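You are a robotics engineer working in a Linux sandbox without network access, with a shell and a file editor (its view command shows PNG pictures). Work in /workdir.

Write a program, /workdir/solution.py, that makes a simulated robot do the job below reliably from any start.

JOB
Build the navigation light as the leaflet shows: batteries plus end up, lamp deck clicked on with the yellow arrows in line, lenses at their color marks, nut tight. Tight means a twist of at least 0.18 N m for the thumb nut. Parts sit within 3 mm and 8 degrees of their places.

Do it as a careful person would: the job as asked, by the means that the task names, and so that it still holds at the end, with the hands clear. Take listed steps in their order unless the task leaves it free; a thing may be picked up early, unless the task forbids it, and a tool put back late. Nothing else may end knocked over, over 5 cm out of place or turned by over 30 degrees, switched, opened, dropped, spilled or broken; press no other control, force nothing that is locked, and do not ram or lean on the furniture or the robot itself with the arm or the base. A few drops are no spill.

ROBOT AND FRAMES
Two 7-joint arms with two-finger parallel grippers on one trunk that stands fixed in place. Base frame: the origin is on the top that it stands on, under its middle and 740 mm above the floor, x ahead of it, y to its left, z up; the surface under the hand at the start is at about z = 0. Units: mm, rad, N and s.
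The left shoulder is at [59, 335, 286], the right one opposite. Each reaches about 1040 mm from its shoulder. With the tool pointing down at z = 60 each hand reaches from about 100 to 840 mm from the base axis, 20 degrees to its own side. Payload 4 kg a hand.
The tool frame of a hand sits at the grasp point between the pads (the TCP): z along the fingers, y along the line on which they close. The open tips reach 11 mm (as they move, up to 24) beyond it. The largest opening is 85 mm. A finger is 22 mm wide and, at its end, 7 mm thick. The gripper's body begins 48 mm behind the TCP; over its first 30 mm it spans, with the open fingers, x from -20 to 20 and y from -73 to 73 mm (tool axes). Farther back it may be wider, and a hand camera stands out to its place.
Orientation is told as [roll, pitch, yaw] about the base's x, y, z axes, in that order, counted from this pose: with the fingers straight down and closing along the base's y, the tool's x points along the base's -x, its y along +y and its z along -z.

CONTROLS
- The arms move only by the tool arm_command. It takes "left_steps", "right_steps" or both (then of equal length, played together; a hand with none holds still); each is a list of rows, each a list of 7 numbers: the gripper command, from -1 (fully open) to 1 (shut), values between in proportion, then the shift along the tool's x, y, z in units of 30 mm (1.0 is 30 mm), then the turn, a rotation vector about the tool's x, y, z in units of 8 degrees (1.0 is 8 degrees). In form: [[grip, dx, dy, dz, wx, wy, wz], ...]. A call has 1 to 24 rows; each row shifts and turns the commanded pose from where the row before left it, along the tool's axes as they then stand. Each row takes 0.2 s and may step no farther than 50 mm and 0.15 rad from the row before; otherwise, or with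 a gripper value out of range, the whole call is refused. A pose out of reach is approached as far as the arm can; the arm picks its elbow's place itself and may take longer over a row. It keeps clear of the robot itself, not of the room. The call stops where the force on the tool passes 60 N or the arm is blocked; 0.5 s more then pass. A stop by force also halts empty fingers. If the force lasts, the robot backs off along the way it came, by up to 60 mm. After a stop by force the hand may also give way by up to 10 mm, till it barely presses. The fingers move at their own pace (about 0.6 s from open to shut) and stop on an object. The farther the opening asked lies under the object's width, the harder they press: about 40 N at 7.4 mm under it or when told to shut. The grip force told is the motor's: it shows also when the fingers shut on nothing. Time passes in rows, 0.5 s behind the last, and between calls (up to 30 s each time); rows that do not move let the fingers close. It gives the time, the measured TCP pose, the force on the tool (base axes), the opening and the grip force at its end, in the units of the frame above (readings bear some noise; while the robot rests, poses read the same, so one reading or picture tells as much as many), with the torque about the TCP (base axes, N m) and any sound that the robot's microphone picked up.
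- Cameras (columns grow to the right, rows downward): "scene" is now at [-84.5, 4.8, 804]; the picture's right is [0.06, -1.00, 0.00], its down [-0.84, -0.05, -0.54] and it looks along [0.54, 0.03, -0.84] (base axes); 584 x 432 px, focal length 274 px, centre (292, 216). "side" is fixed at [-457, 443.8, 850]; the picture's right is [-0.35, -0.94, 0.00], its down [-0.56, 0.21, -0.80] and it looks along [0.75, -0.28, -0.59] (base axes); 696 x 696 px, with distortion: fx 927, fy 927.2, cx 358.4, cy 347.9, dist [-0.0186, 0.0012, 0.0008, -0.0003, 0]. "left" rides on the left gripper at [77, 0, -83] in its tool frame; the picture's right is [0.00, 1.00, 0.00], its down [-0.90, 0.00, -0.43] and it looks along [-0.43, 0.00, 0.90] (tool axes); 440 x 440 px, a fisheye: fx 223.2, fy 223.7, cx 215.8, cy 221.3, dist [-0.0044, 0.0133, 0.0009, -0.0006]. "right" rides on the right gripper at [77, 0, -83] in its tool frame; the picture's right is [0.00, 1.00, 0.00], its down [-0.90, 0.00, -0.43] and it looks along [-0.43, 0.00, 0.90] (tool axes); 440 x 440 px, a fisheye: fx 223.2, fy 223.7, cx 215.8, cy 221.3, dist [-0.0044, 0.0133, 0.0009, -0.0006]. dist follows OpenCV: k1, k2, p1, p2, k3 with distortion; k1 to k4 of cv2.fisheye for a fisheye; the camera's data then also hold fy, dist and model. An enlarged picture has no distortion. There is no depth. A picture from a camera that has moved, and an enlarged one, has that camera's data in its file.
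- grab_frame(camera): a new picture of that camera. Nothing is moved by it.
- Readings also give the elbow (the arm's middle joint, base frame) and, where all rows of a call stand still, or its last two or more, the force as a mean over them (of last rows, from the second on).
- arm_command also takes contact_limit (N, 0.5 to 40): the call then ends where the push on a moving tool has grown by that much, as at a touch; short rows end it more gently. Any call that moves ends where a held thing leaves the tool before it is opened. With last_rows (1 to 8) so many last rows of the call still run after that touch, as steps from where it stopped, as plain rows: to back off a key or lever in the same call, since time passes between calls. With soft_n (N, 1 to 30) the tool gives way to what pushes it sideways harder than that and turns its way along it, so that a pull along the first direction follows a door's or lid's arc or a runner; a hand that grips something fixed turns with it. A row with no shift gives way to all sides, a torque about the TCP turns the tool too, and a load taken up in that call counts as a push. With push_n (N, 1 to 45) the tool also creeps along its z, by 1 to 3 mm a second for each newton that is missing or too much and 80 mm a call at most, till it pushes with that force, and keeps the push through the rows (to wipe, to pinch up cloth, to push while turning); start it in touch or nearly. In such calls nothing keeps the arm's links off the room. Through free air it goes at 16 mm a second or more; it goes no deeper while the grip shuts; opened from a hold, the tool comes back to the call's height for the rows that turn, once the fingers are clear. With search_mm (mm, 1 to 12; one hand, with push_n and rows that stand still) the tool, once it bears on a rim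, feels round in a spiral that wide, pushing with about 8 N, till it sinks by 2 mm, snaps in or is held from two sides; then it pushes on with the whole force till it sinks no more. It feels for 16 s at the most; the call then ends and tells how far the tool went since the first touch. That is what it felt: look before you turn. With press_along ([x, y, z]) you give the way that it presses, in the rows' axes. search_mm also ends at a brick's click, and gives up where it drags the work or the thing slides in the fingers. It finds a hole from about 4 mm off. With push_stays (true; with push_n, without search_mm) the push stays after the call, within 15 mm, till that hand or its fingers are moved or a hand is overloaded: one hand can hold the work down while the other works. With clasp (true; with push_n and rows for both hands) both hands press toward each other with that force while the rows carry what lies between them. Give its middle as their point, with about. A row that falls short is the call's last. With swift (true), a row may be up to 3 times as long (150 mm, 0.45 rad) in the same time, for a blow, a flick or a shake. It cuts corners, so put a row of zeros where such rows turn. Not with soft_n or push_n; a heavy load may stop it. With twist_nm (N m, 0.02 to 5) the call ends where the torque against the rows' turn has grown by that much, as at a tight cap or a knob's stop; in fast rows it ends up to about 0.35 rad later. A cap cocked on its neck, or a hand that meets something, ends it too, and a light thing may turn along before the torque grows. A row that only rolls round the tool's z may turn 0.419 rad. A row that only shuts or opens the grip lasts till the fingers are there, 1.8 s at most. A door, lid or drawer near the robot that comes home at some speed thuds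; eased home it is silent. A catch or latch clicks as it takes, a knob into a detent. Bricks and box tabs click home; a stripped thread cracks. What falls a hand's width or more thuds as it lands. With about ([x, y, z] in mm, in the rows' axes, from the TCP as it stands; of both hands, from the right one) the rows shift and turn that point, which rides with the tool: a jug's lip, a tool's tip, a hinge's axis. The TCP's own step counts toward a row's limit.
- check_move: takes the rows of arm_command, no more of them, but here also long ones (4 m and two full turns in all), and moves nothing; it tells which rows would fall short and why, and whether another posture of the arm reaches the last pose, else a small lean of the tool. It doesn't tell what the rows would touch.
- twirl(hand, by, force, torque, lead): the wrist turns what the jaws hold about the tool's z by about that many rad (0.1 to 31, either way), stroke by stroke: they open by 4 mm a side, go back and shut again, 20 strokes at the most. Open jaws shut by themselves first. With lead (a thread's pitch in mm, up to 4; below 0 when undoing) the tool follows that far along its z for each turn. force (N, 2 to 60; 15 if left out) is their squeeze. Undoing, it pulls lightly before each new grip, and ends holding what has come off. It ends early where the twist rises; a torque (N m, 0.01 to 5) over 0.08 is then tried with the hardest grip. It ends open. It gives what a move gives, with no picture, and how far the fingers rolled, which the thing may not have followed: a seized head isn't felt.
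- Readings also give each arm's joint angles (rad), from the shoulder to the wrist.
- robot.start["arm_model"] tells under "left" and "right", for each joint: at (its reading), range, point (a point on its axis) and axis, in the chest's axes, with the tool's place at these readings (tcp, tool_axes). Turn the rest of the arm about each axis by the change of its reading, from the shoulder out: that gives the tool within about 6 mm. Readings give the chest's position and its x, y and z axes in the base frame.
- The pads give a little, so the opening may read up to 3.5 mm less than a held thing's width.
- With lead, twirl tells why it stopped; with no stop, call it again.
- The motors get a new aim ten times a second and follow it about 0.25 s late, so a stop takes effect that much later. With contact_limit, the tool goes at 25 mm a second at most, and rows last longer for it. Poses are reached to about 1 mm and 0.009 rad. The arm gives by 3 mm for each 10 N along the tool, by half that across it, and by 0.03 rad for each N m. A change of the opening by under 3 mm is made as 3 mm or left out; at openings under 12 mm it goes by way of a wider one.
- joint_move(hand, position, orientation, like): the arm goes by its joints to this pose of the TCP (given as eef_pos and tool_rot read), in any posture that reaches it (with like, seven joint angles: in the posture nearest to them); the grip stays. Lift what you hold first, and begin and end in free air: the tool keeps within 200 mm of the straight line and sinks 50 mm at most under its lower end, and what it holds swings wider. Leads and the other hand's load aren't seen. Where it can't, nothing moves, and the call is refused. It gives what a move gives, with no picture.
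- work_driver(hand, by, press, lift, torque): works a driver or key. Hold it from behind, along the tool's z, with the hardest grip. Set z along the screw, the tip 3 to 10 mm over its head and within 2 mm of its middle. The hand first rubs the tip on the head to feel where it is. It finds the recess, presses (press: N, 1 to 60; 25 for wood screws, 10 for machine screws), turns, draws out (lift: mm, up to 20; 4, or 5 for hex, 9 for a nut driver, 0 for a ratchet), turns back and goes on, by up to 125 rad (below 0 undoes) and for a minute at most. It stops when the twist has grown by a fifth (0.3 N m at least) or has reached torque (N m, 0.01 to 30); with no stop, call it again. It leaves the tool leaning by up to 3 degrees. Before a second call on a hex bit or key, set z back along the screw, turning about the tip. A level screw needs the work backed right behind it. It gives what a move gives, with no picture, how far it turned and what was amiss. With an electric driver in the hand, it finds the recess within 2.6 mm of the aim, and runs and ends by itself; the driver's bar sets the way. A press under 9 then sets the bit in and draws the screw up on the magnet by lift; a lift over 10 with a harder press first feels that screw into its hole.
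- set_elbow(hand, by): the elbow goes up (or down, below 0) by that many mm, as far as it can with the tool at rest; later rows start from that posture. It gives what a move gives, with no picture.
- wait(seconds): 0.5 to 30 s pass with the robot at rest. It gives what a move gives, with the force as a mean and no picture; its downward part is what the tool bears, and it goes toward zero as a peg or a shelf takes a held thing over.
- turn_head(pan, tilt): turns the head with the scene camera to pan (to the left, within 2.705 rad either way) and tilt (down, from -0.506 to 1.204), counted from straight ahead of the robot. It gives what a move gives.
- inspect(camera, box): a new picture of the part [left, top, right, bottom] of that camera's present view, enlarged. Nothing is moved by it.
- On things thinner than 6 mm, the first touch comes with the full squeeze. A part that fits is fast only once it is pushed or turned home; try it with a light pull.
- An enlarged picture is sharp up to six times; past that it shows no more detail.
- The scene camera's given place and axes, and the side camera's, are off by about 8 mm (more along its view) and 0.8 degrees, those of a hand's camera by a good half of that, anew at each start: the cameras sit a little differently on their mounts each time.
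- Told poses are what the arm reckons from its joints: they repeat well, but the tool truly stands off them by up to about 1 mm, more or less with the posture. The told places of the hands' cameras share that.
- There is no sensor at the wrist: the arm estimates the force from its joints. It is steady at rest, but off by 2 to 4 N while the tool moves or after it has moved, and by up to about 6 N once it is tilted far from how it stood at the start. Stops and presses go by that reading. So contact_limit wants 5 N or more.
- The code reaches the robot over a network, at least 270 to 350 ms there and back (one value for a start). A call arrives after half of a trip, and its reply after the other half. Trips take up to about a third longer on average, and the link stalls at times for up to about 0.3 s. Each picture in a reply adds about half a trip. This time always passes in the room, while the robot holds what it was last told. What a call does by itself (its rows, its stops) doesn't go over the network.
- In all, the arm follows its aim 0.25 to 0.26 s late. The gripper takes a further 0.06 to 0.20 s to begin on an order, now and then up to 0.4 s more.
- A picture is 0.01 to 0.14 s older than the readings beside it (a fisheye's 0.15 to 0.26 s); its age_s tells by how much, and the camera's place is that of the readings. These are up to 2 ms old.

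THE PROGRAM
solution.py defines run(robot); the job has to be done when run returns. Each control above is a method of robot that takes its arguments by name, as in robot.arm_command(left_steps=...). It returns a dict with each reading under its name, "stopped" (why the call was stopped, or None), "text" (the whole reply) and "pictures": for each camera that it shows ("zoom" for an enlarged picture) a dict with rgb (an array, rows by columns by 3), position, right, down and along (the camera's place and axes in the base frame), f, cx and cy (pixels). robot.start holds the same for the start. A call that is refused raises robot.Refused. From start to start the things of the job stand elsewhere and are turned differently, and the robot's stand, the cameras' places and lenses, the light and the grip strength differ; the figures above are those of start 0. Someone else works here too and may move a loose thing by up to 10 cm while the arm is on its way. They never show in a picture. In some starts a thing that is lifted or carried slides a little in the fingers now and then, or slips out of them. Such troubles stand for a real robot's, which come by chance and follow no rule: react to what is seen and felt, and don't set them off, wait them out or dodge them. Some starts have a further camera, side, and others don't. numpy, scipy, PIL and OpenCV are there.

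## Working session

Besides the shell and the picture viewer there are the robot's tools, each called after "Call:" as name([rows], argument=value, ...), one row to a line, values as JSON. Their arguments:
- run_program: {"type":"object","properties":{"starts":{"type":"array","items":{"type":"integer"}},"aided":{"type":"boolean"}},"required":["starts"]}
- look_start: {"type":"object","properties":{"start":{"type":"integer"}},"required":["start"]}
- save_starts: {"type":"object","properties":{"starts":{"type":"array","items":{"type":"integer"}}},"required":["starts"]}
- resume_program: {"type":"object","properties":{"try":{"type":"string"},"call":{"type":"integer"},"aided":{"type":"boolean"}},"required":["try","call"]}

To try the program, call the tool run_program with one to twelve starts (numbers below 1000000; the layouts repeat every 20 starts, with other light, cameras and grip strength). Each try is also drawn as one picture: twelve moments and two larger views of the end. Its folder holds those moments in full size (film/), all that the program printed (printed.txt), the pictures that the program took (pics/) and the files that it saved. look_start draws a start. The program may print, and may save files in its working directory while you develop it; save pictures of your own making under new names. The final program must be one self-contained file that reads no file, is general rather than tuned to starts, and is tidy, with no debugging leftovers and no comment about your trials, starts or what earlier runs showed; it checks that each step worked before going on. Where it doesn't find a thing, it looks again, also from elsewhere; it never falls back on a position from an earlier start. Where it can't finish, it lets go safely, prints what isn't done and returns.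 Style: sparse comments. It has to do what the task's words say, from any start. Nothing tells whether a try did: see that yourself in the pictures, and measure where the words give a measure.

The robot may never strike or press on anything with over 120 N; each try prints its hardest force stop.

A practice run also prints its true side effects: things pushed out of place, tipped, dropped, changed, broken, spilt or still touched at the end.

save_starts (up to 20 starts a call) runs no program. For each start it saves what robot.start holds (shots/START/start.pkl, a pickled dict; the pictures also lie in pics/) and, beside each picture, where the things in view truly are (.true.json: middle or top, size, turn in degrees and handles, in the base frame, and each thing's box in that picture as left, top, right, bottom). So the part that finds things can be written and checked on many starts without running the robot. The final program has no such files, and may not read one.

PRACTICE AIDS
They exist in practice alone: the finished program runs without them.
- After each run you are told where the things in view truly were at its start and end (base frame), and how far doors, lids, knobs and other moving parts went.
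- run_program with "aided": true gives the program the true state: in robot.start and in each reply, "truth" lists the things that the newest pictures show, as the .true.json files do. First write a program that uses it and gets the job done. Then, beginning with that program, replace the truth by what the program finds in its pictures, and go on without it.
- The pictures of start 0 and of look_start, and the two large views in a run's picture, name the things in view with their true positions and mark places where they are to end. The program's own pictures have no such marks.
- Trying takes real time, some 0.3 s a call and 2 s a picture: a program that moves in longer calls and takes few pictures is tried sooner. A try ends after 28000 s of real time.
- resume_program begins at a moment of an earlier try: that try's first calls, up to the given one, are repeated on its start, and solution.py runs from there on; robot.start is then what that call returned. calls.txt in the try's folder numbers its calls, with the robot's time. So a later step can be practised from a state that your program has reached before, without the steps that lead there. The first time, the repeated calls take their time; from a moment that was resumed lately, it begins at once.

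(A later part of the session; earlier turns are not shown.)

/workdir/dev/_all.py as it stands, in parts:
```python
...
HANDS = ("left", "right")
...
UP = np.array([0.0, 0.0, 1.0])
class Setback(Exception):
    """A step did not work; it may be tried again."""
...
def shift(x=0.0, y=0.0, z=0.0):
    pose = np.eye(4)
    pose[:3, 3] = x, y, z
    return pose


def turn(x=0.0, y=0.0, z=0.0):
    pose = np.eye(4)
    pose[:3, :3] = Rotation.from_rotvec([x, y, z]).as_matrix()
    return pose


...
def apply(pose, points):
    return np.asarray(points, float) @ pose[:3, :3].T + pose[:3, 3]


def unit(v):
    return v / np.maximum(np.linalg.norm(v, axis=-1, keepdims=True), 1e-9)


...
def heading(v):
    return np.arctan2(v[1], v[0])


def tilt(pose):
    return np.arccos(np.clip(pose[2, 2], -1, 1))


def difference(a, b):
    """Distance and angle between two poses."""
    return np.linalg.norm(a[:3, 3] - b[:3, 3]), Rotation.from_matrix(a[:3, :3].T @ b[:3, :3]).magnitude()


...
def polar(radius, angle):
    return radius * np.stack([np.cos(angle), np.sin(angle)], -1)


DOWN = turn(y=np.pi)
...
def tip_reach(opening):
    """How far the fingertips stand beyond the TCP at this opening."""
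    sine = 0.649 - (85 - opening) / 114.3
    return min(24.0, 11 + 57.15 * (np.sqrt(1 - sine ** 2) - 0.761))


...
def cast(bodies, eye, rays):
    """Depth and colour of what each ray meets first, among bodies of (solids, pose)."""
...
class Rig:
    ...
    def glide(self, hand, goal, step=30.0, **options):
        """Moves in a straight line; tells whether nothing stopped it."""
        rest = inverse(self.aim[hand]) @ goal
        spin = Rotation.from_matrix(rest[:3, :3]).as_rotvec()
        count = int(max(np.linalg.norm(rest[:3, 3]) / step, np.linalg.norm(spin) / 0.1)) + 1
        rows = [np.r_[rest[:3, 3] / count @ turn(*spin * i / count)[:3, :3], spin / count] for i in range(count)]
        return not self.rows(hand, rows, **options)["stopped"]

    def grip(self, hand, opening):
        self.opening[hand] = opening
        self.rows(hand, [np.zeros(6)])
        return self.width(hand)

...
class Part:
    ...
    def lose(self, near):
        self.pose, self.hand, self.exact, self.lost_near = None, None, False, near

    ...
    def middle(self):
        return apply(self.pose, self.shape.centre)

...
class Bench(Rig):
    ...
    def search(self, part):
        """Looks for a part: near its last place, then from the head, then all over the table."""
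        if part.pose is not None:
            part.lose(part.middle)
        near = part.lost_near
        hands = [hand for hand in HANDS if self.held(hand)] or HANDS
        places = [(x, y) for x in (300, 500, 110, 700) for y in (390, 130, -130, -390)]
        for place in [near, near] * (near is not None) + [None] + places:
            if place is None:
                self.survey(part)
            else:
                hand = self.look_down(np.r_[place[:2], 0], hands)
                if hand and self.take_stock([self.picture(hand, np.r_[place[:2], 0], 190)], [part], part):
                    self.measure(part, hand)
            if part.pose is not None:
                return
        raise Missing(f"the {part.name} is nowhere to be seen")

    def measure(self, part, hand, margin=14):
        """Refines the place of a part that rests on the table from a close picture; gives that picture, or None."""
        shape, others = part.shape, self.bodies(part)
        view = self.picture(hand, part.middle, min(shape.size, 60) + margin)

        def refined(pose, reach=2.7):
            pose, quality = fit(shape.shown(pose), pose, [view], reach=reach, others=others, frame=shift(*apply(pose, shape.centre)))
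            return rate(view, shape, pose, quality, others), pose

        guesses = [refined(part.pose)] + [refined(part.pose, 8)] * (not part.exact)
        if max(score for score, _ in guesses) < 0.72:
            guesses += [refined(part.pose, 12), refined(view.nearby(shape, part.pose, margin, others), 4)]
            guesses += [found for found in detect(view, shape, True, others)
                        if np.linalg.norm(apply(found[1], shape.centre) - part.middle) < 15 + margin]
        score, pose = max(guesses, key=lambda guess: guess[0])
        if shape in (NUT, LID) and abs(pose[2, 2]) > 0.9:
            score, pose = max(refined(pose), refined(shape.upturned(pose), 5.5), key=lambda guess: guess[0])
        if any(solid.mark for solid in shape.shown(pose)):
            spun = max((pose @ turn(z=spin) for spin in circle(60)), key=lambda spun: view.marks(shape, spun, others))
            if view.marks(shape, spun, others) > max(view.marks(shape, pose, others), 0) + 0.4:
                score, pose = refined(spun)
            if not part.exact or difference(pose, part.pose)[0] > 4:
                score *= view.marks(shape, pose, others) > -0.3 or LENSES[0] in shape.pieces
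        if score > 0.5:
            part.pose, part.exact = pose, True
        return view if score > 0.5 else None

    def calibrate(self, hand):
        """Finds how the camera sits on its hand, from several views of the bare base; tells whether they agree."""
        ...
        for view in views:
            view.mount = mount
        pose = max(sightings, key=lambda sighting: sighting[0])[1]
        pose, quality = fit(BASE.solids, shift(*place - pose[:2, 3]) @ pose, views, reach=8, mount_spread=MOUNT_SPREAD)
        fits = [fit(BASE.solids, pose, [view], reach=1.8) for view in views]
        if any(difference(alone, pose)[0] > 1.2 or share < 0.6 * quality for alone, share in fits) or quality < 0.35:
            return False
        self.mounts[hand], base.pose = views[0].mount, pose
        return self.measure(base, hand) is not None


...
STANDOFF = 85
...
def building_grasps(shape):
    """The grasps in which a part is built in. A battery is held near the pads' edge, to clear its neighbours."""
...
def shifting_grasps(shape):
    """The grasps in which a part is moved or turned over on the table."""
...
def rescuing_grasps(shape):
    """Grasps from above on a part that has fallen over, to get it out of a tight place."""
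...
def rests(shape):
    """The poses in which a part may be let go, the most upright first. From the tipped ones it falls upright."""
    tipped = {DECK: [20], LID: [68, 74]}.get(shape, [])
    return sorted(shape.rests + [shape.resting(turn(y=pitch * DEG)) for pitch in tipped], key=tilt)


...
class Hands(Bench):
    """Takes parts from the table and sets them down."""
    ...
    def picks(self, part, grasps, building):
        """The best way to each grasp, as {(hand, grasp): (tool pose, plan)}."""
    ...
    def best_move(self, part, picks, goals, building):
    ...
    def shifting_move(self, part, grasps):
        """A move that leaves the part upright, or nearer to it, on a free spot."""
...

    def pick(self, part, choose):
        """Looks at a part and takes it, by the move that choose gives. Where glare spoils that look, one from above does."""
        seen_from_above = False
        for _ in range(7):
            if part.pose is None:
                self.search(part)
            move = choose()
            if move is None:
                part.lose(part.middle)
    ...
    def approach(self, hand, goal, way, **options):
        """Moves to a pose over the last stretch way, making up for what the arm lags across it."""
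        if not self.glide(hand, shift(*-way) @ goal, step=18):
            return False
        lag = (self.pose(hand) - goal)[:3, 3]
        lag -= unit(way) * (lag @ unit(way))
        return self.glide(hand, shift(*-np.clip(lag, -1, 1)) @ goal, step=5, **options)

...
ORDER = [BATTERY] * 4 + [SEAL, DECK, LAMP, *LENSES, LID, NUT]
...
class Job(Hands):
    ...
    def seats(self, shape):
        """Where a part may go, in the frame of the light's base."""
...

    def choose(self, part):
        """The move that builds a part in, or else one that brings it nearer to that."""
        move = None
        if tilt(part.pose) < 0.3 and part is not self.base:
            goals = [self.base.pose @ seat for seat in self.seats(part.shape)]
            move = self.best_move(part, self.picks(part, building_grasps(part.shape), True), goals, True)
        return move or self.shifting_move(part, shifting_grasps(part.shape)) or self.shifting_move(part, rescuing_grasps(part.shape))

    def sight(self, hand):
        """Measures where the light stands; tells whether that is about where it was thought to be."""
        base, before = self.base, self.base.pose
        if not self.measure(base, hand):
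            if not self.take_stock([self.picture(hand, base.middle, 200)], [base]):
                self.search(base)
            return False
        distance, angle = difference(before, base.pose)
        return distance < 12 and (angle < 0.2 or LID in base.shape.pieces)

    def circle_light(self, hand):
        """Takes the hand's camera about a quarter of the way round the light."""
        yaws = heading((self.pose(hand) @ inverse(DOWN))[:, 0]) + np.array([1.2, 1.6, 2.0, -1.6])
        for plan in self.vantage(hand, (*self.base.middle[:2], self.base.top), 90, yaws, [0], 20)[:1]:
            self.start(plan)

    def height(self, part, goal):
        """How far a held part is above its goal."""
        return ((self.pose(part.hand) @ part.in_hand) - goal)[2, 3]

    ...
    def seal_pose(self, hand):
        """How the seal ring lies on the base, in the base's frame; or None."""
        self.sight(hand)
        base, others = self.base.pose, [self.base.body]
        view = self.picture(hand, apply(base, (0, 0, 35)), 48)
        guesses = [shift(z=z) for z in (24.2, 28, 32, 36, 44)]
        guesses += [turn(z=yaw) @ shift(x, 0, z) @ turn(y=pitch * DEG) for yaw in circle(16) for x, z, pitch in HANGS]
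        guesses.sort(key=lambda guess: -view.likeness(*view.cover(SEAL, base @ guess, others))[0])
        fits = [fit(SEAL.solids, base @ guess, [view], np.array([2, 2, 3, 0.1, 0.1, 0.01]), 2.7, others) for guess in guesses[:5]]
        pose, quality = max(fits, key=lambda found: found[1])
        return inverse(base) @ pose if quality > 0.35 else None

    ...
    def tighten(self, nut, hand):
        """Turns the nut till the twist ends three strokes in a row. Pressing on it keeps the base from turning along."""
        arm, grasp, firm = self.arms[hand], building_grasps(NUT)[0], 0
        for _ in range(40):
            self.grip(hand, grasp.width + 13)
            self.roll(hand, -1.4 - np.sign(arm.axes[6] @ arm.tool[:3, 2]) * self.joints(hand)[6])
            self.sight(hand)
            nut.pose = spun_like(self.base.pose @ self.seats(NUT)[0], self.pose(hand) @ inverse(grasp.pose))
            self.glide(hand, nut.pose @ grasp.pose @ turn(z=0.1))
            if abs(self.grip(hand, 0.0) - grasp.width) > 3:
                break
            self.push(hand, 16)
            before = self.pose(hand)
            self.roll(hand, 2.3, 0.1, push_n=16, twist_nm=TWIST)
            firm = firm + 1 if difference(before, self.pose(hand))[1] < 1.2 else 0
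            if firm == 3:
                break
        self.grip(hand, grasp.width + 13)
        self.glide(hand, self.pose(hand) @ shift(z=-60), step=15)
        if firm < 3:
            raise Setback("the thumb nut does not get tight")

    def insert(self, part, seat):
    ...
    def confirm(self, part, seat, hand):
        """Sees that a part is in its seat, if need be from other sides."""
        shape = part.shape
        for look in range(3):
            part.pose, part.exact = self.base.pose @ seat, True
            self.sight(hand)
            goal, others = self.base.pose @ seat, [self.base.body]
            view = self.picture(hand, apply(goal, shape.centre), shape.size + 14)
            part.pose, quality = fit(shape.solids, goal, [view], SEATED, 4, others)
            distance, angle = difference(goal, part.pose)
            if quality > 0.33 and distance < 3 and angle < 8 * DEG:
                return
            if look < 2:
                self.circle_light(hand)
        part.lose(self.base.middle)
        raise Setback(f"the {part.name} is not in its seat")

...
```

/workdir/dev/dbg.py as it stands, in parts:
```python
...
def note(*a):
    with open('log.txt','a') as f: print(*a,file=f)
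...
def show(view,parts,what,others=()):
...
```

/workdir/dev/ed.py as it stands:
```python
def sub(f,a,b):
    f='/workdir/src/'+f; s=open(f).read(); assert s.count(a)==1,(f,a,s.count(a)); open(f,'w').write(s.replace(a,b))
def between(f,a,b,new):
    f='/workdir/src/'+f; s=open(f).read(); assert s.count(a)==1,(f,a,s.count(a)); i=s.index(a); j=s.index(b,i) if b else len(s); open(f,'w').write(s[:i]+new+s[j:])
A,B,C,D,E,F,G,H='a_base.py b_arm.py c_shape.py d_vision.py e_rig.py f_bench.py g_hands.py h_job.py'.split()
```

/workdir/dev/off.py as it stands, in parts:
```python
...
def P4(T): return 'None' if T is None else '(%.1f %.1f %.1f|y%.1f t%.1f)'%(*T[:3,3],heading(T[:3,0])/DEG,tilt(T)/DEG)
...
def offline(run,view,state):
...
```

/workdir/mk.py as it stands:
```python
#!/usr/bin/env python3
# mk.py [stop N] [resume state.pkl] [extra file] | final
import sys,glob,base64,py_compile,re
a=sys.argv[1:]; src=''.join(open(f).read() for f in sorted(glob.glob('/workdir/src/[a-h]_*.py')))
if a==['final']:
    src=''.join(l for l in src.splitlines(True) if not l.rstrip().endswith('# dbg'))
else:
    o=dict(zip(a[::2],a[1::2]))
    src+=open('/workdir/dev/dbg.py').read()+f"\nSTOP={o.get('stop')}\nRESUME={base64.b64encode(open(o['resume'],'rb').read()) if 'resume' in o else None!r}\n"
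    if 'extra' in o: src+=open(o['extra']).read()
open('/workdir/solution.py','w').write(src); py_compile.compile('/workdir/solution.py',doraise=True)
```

```bash
cd /workdir/dev; python - <<'X'
from ed import *
sub(H,'if quality > 0.33 and distance < 3','if quality > 0.42 and distance < 3')
# measure: a weak match right where the part was known to be counts too
sub(F,'''        if score > 0.5:
            part.pose, part.exact = pose, True
        show(view, [part], "measure", others)  # dbg
        return view if score > 0.5 else None
''','''        made_out = score > (0.36 if part.exact and difference(pose, part.pose)[0] < 2.5 else 0.5)
        if made_out:
            part.pose, part.exact = pose, True
        show(view, [part], "measure", others)  # dbg
        return made_out
''')
sub(F,'from a close picture; gives that picture, or None."""','from a close picture; tells whether it was made out."""')
sub(F,'return self.measure(base, hand) is not None','return self.measure(base, hand)')
sub(H,'''    def height(self, part, goal):''','''    def watch(self, hand):
        """Measures the light from close above, going back over it if it had to be looked for."""
        for _ in range(4):
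            if self.sight(hand):
                return
            self.circle_light(hand)
        raise Setback("the base does not keep its place")

    def height(self, part, goal):''')
sub(H,'''        self.sight(hand)
        base, others = self.base.pose, [self.base.body]''','''        self.watch(hand)
        base, others = self.base.pose, [self.base.body]''')
sub(H,'''            part.pose, part.exact = self.base.pose @ seat, True
            self.sight(hand)
            goal, others''','''            part.pose, part.exact = self.base.pose @ seat, True
            self.watch(hand)
            goal, others''')
sub(H,'''            self.sight(hand)
            nut.pose =''','''            self.measure(self.base, hand)
            nut.pose =''')
sub(H,'''        if firm < 3:
            raise Setback''','''        if firm < 3:
            nut.lose(self.base.middle)
            raise Setback''')
between(H,'    def choose(self','    def sight(','''    def choose(self, part):
        """The move that builds a part in, or else one that brings it nearer to that."""
        move = None
        if tilt(part.pose) < 0.3 and part is not self.base:
            goals = [self.base.pose @ seat for seat in self.seats(part.shape)]
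            move = self.best_move(part, self.picks(part, building_grasps(part.shape), True), goals, True)
        if move is None or move.pick.cost > 3.2:
            roomier = self.shifting_move(part, shifting_grasps(part.shape))
            if move is None or (roomier and roomier.pick.cost < move.pick.cost - 1.5):
                move = roomier
        return move or self.shifting_move(part, rescuing_grasps(part.shape))

''')
sub(G,'''                part.lose(part.middle)
                raise Setback(f"no hand reaches the {part.name}")
''','''                self.nudge(part)
                continue
''')
sub(G,'''    def pick(self, part, choose):''','''    def nudge(self, part):
        """Pushes a part that no grasp reaches out into the open, with the shut fingertips."""
        balls = np.vstack([other.balls for other in self.others(part)] + [self.room.trunk])
        hull, tracks, costs, moves = apply(part.pose, part.shape.hull), [], [], []
        for yaw in circle(16):
            way = turn(z=yaw)[:3, 0]
            room = [min((np.linalg.norm(hull[:, None] + s * way - balls[:, :3], axis=2) - balls[:, 3]).min(),
                        self.room.gap(hull[None] + s * way, 0)[0] - 15, 40) for s in (0, 10, 20, 30, 45)]
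            if min(room) > min(room[0] - 2, 5) and room[-1] > min(room[0] + 5, 35):
                behind = shift(*part.middle[:2], 3) @ turn(z=yaw) @ shift(((hull - part.middle) @ way).min() - 18)
                for spin, lean in ((spin, lean) for spin in circle(4) for lean in (0, 0.4, -0.4)):
                    tool = behind @ turn(x=lean) @ shift(z=9 * abs(lean)) @ turn(z=spin) @ DOWN @ shift(z=-tip_reach(0))
                    tracks.append([shift(z=STANDOFF) @ tool, tool, shift(*25 * way) @ tool, shift(*50 * way) @ tool])
                    costs.append(abs(lean) - room[-1] / 20)
                    moves.append(shift(*45 * way))
        plans = [plan for hand in HANDS if tracks for plan in self.plans(hand, tracks, np.array(costs), 0, [part])]
        if not plans:
            part.lose(part.middle)
            raise Setback(f"no hand reaches the {part.name}")
        plan = min(plans, key=lambda plan: plan.cost)
        hand, (_, tool, _, end) = plan.hand, tracks[plan.index]
        note(f"NUDGE {part.name} {hand} cost {plan.cost:.2f} {P4(tool @ DOWN)} to {P4(end @ DOWN)}")  # dbg
        self.start(plan)
        self.grip(hand, 0.0)
        if self.approach(hand, tool, -50 * UP, contact_limit=7):
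            self.glide(hand, end, step=5, contact_limit=9)
        self.glide(hand, shift(z=STANDOFF) @ self.pose(hand), step=15)
        part.lose(apply(moves[plan.index], part.middle))

    def pick(self, part, choose):''')
X
cat > q5.py <<'X'
from off import *
import os,re
rng=np.random.default_rng(int(sys.argv[1]))
class Done(Exception): pass
def chain(job,part,n=7):
    out=[]
    for k in range(n):
        t=time.time(); m=job.choose(part)
        if m is None:
            pose=part.pose; mid=part.middle
            job.start=lambda plan:out.append(f'nudge c{plan.cost:.1f}'); job.grip=job.approach=job.glide=lambda *a,**k:True
            try: job.nudge(part)
            except Setback: out.append('NONE'); break
            part.pose=shift(*part.lost_near-mid)@pose
            continue
        out.append(f'{m.hand[0]}{P4(m.goal)}c{m.cost:.1f}'+(f' {time.time()-t:.0f}s' if time.time()-t>5 else ''))
        if m.building: out[-1]='OK'; break
        goal=m.goal
        if not any(abs(tilt(goal) - tilt(rest)) < 0.1 for rest in part.shape.rests):
            foot = min(apply(goal, part.shape.hull), key=lambda point: point[2])
            goal = shift(*foot[:2]) @ turn(z=heading(goal[:2, 2])) @ shift(-31)
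        part.pose=shift(*rng.normal(0,2,2))@goal
    return out
runs=sorted(os.path.basename(r) for r in glob.glob('/workdir/runs/04[23]_*') if '102' not in r and '114' not in r)
t0=time.time()
while time.time()-t0<400:
    run=rng.choice(runs); states=sorted(int(f[-7:-4]) for f in glob.glob(f'/workdir/runs/{run}/state_*.pkl'))[:12]
    k=rng.integers(len(states)); views=sorted(int(os.path.basename(f)[1:4]) for f in glob.glob(f'/workdir/runs/{run}/v*.pkl'))
    job=offline(run,min(v for v in views if v>states[k]),states[k]); shape=ORDER[k]
    part=min((p for p in job.parts if p.shape is shape),key=lambda p:np.linalg.norm(p.middle-job.base.middle))
    start=part.middle
    for _ in range(3000):
        at=start+(job.base.middle-start)*rng.uniform(0,1)+rng.normal(0,40,3)
        pose=shift(*at[:2])@turn(z=rng.uniform(0,7))@shape.rests[rng.integers(len(shape.rests))]
        hull=apply(pose,shape.hull)
        balls=np.vstack([o.balls for o in job.others(part)])
        gap=(np.linalg.norm(hull[:,None]-balls[:,:3],axis=2)-balls[:,3]).min()
        if 1>gap>-3 and job.room.gap(hull[None],np.zeros(len(hull)))[0]>5 and np.hypot(*at[:2])>90: break
    part.pose=pose
    print(run[9:],k,shape.name,P4(pose),f'gap{gap:.0f}',*chain(job,part),flush=True)
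X
(python q5.py 1 > q3a.txt & python q5.py 2 > q3b.txt; wait); cat q3a.txt q3b.txt | wc -l; cat q3a.txt q3b.txt | grep -c nudge;  cat q3a.txt q3b.txt | grep -v 'OK$' | cut -c1-260; cat q3a.txt q3b.txt | grep nudge | head -20 | cut -c1-200
```

```text
718
29
110 6 lamp ring (275.9 -154.8 0.0|y-19.5 t0.0) gap-2 NONE
121 9 red lens (358.0 -211.7 -15.3|y-151.8 t90.0) gap-2 NONE
122 9 red lens (361.9 150.0 -15.3|y-165.5 t90.0) gap-2 NONE
110 0 battery (281.0 -174.4 6.9|y-116.3 t90.0) gap-3 NONE
118 0 battery (277.2 -28.7 6.9|y-121.9 t90.0) gap-3 NONE
105 11 thumb nut (224.5 -108.9 15.0|y-169.1 t180.0) gap-1 NONE
118 7 white lens (268.4 69.0 0.0|y-33.5 t0.0) gap-1 NONE
106 8 green lens (355.5 -104.8 27.6|y-121.8 t90.0) gap-2 NONE
103 2 battery (179.7 124.3 6.9|y51.8 t90.0) gap-3 NONE
117 6 lamp ring (306.6 -20.0 9.0|y35.9 t90.0) gap-2 NONE
110 9 red lens (256.9 -106.7 -15.3|y-161.4 t90.0) gap-3 NONE
105 1 battery (99.8 46.4 6.9|y-113.7 t90.0) gap-2 NONE
117 7 white lens (340.7 30.7 -11.0|y99.9 t90.0) gap-1 NONE
116 6 lamp ring (341.8 -70.7 0.0|y-64.6 t0.0) gap-3 NONE
106 8 green lens (372.1 -76.1 27.6|y-95.6 t90.0) gap-2 NONE
117 1 battery (329.0 -6.3 6.9|y-147.4 t90.0) gap-2 NONE
116 11 thumb nut (351.7 -49.4 0.0|y91.1 t0.0) gap-3 NONE
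105 6 lamp ring (178.5 -151.2 0.0|y11.6 t0.0) gap1 NONE
112 9 red lens (251.7 -397.4 27.6|y26.8 t90.0) gap-1 NONE
111 1 battery (355.9 -19.3 6.9|y171.8 t90.0) gap-1 NONE
117 7 white lens (312.7 -41.1 27.6|y88.1 t90.0) gap-1 NONE
100 6 lamp ring (548.5 140.6 9.0|y96.5 t90.0) gap1 NONE
109 0 battery (405.7 78.1 6.9|y-39.2 t90.0) gap-2 NONE
108 7 white lens (355.9 -164.5 27.6|y-4.1 t90.0) gap-3 NONE
109 6 lamp ring (409.8 78.2 9.0|y163.2 t90.0) gap-2 NONE
115 1 battery (274.5 57.7 6.9|y-101.8 t90.0) gap-0 NONE
116 0 battery (392.8 -49.1 6.9|y-118.0 t90.0) gap-3 NONE
111 1 battery (337.4 21.9 6.9|y133.1 t90.0) gap-2 NONE
105 9 red lens (180.8 -89.0 0.0|y-169.3 t0.0) gap-3 NONE
119 7 white lens (402.7 -33.4 -11.0|y3.8 t90.0) gap-3 NONE
112 6 lamp ring (281.7 -325.4 0.0|y-124.6 t0.0) gap-3 NONE
100 8 green lens (522.0 172.1 -15.3|y-88.2 t90.0) gap-3 NONE
117 6 lamp ring (311.3 -85.2 9.0|y16.5 t90.0) gap-0 NONE
108 11 thumb nut (338.3 -198.1 0.0|y-90.9 t0.0) gap1 NONE
108 9 red lens (345.5 -165.9 27.6|y32.9 t90.0) gap-2 NONE
100 3 battery (541.9 180.5 6.9|y136.5 t90.0) gap1 NONE
103 11 thumb nut (157.2 111.5 15.0|y-29.4 t180.0) gap-1 NONE
108 6 lamp ring (326.2 -175.4 9.0|y-53.1 t90.0) gap-1 NONE
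121 6 lamp ring (415.8 -175.6 9.0|y-39.8 t90.0) gap-2 NONE
117 0 battery (260.1 -4.7 6.9|y-32.5 t90.0) gap-1 NONE
101 9 red lens (418.1 -266.5 0.0|y-71.1 t0.0) gap-2 NONE
109 3 battery (324.3 109.2 6.9|y-43.3 t90.0) gap-3 NONE
105 9 red lens (198.4 -100.8 -15.3|y178.4 t90.0) gap-1 NONE
113 4 seal ring (241.1 -22.6 0.0|y-10.5 t0.0) gap-1 NONE
119 9 red lens (330.2 -70.3 27.6|y19.2 t90.0) gap-3 NONE
107 9 red lens (364.3 14.8 27.6|y166.5 t90.0) gap-3 NONE
101 1 battery (404.4 -215.0 6.9|y50.3 t90.0) gap-2 NONE
100 6 lamp ring (561.3 165.6 9.0|y-6.2 t90.0) gap-2 NONE
122 11 thumb nut (298.3 121.1 0.0|y3.1 t0.0) gap1 NONE
119 1 battery (163.8 4.0 6.9|y91.5 t90.0) gap-1 NONE
101 9 red lens (466.2 -215.4 27.6|y100.3 t90.0) gap-3 NONE
105 6 lamp ring (224.2 -121.2 9.0|y164.8 t90.0) gap-2 NONE
105 3 battery (221.1 -85.0 6.9|y32.7 t90.0) gap-2 NONE
113 6 lamp ring (339.7 -59.8 9.0|y-166.4 t90.0) gap-1 NONE
111 1 battery (307.1 -48.1 6.9|y70.4 t90.0) gap-3 NONE
120 8 green lens (560.2 110.7 -15.3|y-76.3 t90.0) gap-2 NONE
110 4 seal ring (220.2 33.5 0.0|y-120.3 t0.0) gap-1 NONE
108 6 lamp ring (328.9 -205.0 9.0|y38.6 t90.0) gap-2 NONE
116 11 thumb nut (378.9 -61.2 0.0|y-63.0 t0.0) gap-0 NONE
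107 0 battery (305.5 17.9 6.9|y-123.5 t90.0) gap0 NONE
110 1 battery (305.0 9.9 0.0|y133.8 t0.0) gap-2 NONE
109 3 battery (408.2 78.6 6.9|y-173.5 t90.0) gap-2 NONE
103 6 lamp ring (115.5 118.2 9.0|y10.8 t90.0) gap-3 NONE
117 8 green lens (268.4 -47.8 27.6|y21.3 t90.0) gap-2 NONE
105 6 lamp ring (180.9 -136.6 9.0|y9.6 t90.0) gap-3 NONE
107 9 red lens (279.0 76.2 -15.3|y135.0 t90.0) gap0 NONE
109 11 thumb nut (371.9 59.0 15.0|y-179.6 t180.0) gap-2 NONE
110 6 lamp ring (274.0 -165.1 9.0|y172.1 t90.0) gap-0 NONE
110 3 battery (294.6 -108.4 6.9|y-130.2 t90.0) gap-2 NONE
104 0 battery (247.8 9.2 6.9|y47.2 t90.0) gap0 NONE
110 6 lamp ring (235.6 -150.1 9.0|y-67.9 t90.0) gap-3 NONE
105 8 green lens (234.4 -76.4 27.6|y-35.5 t90.0) gap-2 NONE
108 7 white lens (371.5 -127.7 -11.0|y33.8 t90.0) gap0 NONE
112 6 lamp ring (270.7 -303.9 9.0|y13.8 t90.0) gap-0 NONE
106 2 battery (365.0 -64.3 6.9|y-107.3 t90.0) gap0 NONE
117 9 red lens (436.0 140.6 -15.3|y33.5 t90.0) gap-2 NONE
113 8 green lens (218.6 -24.6 0.0|y8.2 t0.0) gap-1 NONE
105 6 lamp ring (231.3 -91.4 9.0|y151.1 t90.0) gap-1 NONE
121 9 red lens (398.9 -238.4 27.6|y-1.2 t90.0) gap-2 NONE
119 6 lamp ring (345.0 -42.5 9.0|y-167.6 t90.0) gap-3 NONE
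120 2 battery (530.0 157.0 6.9|y17.1 t90.0) gap-2 NONE
105 8 green lens (219.0 -136.0 -15.3|y29.8 t90.0) gap-2 NONE
117 11 thumb nut (302.0 -20.3 15.0|y-41.9 t180.0) gap-0 NONE
119 9 red lens (292.7 -88.9 -15.3|y100.2 t90.0) gap-3 NONE
112 7 white lens (328.2 -267.8 -11.0|y71.5 t90.0) gap-2 NONE
118 1 battery (327.9 60.3 6.9|y21.5 t90.0) gap1 NONE
117 6 lamp ring (316.6 -18.6 9.0|y-86.9 t90.0) gap0 NONE
101 9 red lens (425.6 -250.0 -15.3|y-65.9 t90.0) gap-1 NONE
117 9 red lens (318.2 -15.4 -15.3|y91.0 t90.0) gap-2 NONE
100 2 battery (585.9 199.5 6.9|y-119.3 t90.0) gap-2 NONE
116 1 battery (352.5 -46.1 6.9|y70.6 t90.0) gap-1 NONE
100 6 lamp ring (545.1 181.6 9.0|y-87.1 t90.0) gap0 NONE
103 0 battery (165.9 147.8 6.9|y2.2 t90.0) gap-2 NONE
109 1 battery (401.4 91.5 6.9|y24.3 t90.0) gap0 NONE
119 3 battery (352.6 -46.8 6.9|y14.6 t90.0) gap-0 NONE
120 1 battery (576.6 181.8 6.9|y45.2 t90.0) gap-1 NONE
121 11 thumb nut (455.1 -182.9 12.8|y-39.0 t90.0) gap-2 NONE
101 1 battery (365.7 -200.8 6.9|y-28.8 t90.0) gap-1 NONE
113 11 thumb nut (313.0 -84.1 15.0|y-28.6 t180.0) gap-1 NONE
101 7 white lens (356.4 229.7 27.6|y35.7 t90.0) gap-2 NONE
116 11 thumb nut (368.3 -81.2 0.0|y-150.2 t0.0) gap-2 NONE
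112 8 green lens (268.2 -402.5 -15.3|y-139.5 t90.0) gap1 NONE
120 11 thumb nut (560.2 176.8 15.0|y-136.6 t180.0) gap-0 NONE
120 8 green lens (570.4 179.4 -15.3|y53.1 t90.0) gap0 NONE
119 0 battery (393.2 -134.3 6.9|y162.2 t90.0) gap-2 nudge c0.6 r(225.0 180.0 6.9|y0.0 t90.0)c4.3 r(250.0 180.0 0.0|y0.0 t0.0)c2.9 OK
103 3 battery (195.6 119.2 6.9|y54.6 t90.0) gap-2 nudge c-0.3 l(213.3 32.5 6.9|y30.0 t90.0)c7.4 l(265.0 -150.0 0.0|y0.0 t0.0)c3.1 OK
120 1 battery (689.6 -1.3 6.9|y-134.2 t90.0) gap0 nudge c0.0 l(310.0 30.0 0.0|y0.0 t0.0)c3.3 OK
113 6 lamp ring (323.3 -134.6 9.0|y-123.7 t90.0) gap-1 nudge c1.0 l(256.3 125.1 9.0|y-30.0 t90.0)c2.8 r(265.0 120.0 0.0|y0.0 t0.0)c2.9 OK
100 8 green lens (620.2 170.2 -15.3|y96.9 t90.0) gap-1 nudge c1.3 r(329.3 18.6 0.0|y-60.0 t0.0)c3.4 OK
118 2 battery (296.3 67.3 6.9|y61.1 t90.0) gap-3 nudge c2.3 l(370.0 0.0 0.0|y0.0 t0.0)c4.2 OK
118 6 lamp ring (264.2 17.7 9.0|y-51.1 t90.0) gap-0 nudge c0.3 r(355.0 15.0 0.0|y0.0 t0.0)c4.2 OK
103 6 lamp ring (188.4 74.5 9.0|y-179.1 t90.0) gap1 nudge c0.6 r(265.0 -75.0 0.0|y0.0 t0.0)c3.8 OK
119 6 lamp ring (386.1 -71.7 9.0|y14.1 t90.0) gap-3 nudge c1.8 l(225.1 -113.7 9.0|y120.0 t90.0)c3.9 5s r(265.0 165.0 0.0|y0.0 t0.0)c4.0 OK
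103 7 white lens (166.6 182.6 27.6|y18.7 t90.0) gap-2 nudge c-0.2 l(266.7 -80.3 0.0|y-150.0 t0.0)c4.1 OK
101 8 green lens (331.8 68.4 27.6|y-146.7 t90.0) gap-3 nudge c2.1 l(322.1 -30.0 27.6|y0.0 t90.0)c1.8 r(321.4 -19.3 0.0|y-30.0 t0.0)c3.8 OK
118 8 green lens (301.4 87.5 27.6|y-50.7 t90.0) gap-3 nudge c1.3 r(361.1 -15.5 27.6|y60.0 t90.0)c2.9 l(380.7 18.6 0.0|y-120.0 t0.0)c3.5 OK
115 7 white lens (177.5 18.6 -11.0|y91.1 t90.0) gap-3 nudge c0.8 l(344.3 -135.0 0.0|y180.0 t0.0)c5.3 OK
101 8 green lens (335.8 81.0 -15.3|y-88.0 t90.0) gap-2 nudge c1.6 l(358.6 -19.3 0.0|y-150.0 t0.0)c6.3 OK
121 7 white lens (503.3 -220.9 -11.0|y-8.2 t90.0) gap-0 nudge c2.3 r(340.0 -12.1 -11.0|y90.0 t90.0)c2.8 r(356.7 -39.7 0.0|y150.0 t0.0)c4.4 OK
110 0 battery (336.7 50.1 6.9|y179.7 t90.0) gap-1 nudge c0.3 r(372.5 -96.7 6.9|y60.0 t90.0)c1.9 l(385.0 -75.0 0.0|y0.0 t0.0)c2.6 OK
108 11 thumb nut (369.7 -243.2 12.8|y93.7 t90.0) gap0 nudge c0.9 r(271.5 -3.7 12.8|y150.0 t90.0)c4.8 r(265.0 0.0 0.0|y0.0 t0.0)c2.7 OK
100 6 lamp ring (505.2 202.4 9.0|y10.5 t90.0) gap-2 nudge c1.3 r(340.0 0.0 0.0|y0.0 t0.0)c5.5 OK
106 11 thumb nut (274.0 -129.1 12.8|y-13.7 t90.0) gap-2 nudge c2.2 l(273.5 -3.7 12.8|y30.0 t90.0)c2.7 l(280.0 0.0 0.0|y0.0 t0.0)c2.8 OK
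105 6 lamp ring (168.8 -137.6 0.0|y149.6 t0.0) gap-2 nudge c2.4 OK
```

```bash
cd /workdir/dev; python - <<'X'
s=open('q5.py').read()
i=s.index("    for _ in range(3000)"); j=s.index("    part.pose=pose\n    print")
s=s[:i]+'''    bodies=[o.body for o in job.others(part)]; eye=np.array([300,0,1e5])
    def overlap(pose):
        hull=apply(pose,shape.hull); d=cast(bodies,eye,unit(hull-eye))[0]
        return (d<np.linalg.norm(hull-eye,axis=1)).any()
    while True:
        at=start+(job.base.middle-start)*rng.uniform(0,1)+rng.normal(0,40,3)
        pose=shift(*at[:2])@turn(z=rng.uniform(0,7))@shape.rests[rng.integers(len(shape.rests))]
        if overlap(pose) or min(np.linalg.norm((o.middle-at)[:2])-.5*o.shape.size for o in job.others(part))<0: continue
        way=shift(*polar(1.5,rng.uniform(0,7)))
        for _ in range(40):
            if overlap(way@pose): break
            pose=way@pose
        else: continue
        hull=apply(pose,shape.hull)
        near=min(job.others(part),key=lambda o:(np.linalg.norm(hull[:,None]-o.balls[:,:3],axis=2)-o.balls[:,3]).min())
        if job.room.gap(hull[None],0)[0]>5 and np.hypot(*at[:2])>110: break
    gap=0; print(near.name,end=' | ')
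'''+s[j:]
open('q5.py','w').write(s)
X
(python q5.py 1 > q3a.txt & python q5.py 2 > q3b.txt; wait); cat q3a.txt q3b.txt | wc -l; cat q3a.txt q3b.txt | grep -c nudge;  cat q3a.txt q3b.txt | grep -v 'OK$' | cut -c1-160|sort
```

```text
466
24
base | 103 6 lamp ring (103.9 84.0 0.0|y36.1 t0.0) gap0 NONE
base | 103 6 lamp ring (111.0 77.7 0.0|y-21.3 t0.0) gap0 NONE
base | 103 6 lamp ring (90.1 84.9 9.0|y37.5 t90.0) gap0 NONE
cell block | 105 1 battery (242.2 70.2 6.9|y-134.4 t90.0) gap0 NONE
red lens | 106 7 white lens (212.3 269.7 0.0|y-121.1 t0.0) gap0 NONE
red lens | 113 8 green lens (294.2 -11.8 27.6|y-129.3 t90.0) gap0 NONE
```

```bash
cd /workdir; cat > dev/x_drop.py <<'X'

_carry=Hands.carry
_rng=[None]
def carry(self,part,goal,building):
    if _rng[0] is None: _rng[0]=np.random.default_rng(int(abs(self.base.pose[0,3])*1000))
    rng=_rng[0]; src=self.pose(part.hand)[:3,3]
    _carry(self,part,goal,building)
    if building and not getattr(part,'tested',0):
        part.tested=1
        if rng.random()<0.6:
            hand=part.hand; back=(src-self.pose(hand)[:3,3])*(1,1,0)
            d=unit(back)*min(rng.uniform(20,160),np.linalg.norm(back))
            self.glide(hand,shift(*d)@self.aim[hand])
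            near=part.middle; part.hand=None; self.opening[hand]=min(part.width+25,85)
            self.glide(hand,shift(*-unit(d)*45)@self.aim[hand],step=16)
            part.lose(near); self.grip(hand,0); note('DROP',part.name,near,np.linalg.norm((near-self.base.middle)[:2])); raise Setback(f'the {part.name} slipped (test)')
Hands.carry=carry
X
./mk.py extra dev/x_drop.py
```

```text
(no output)
```

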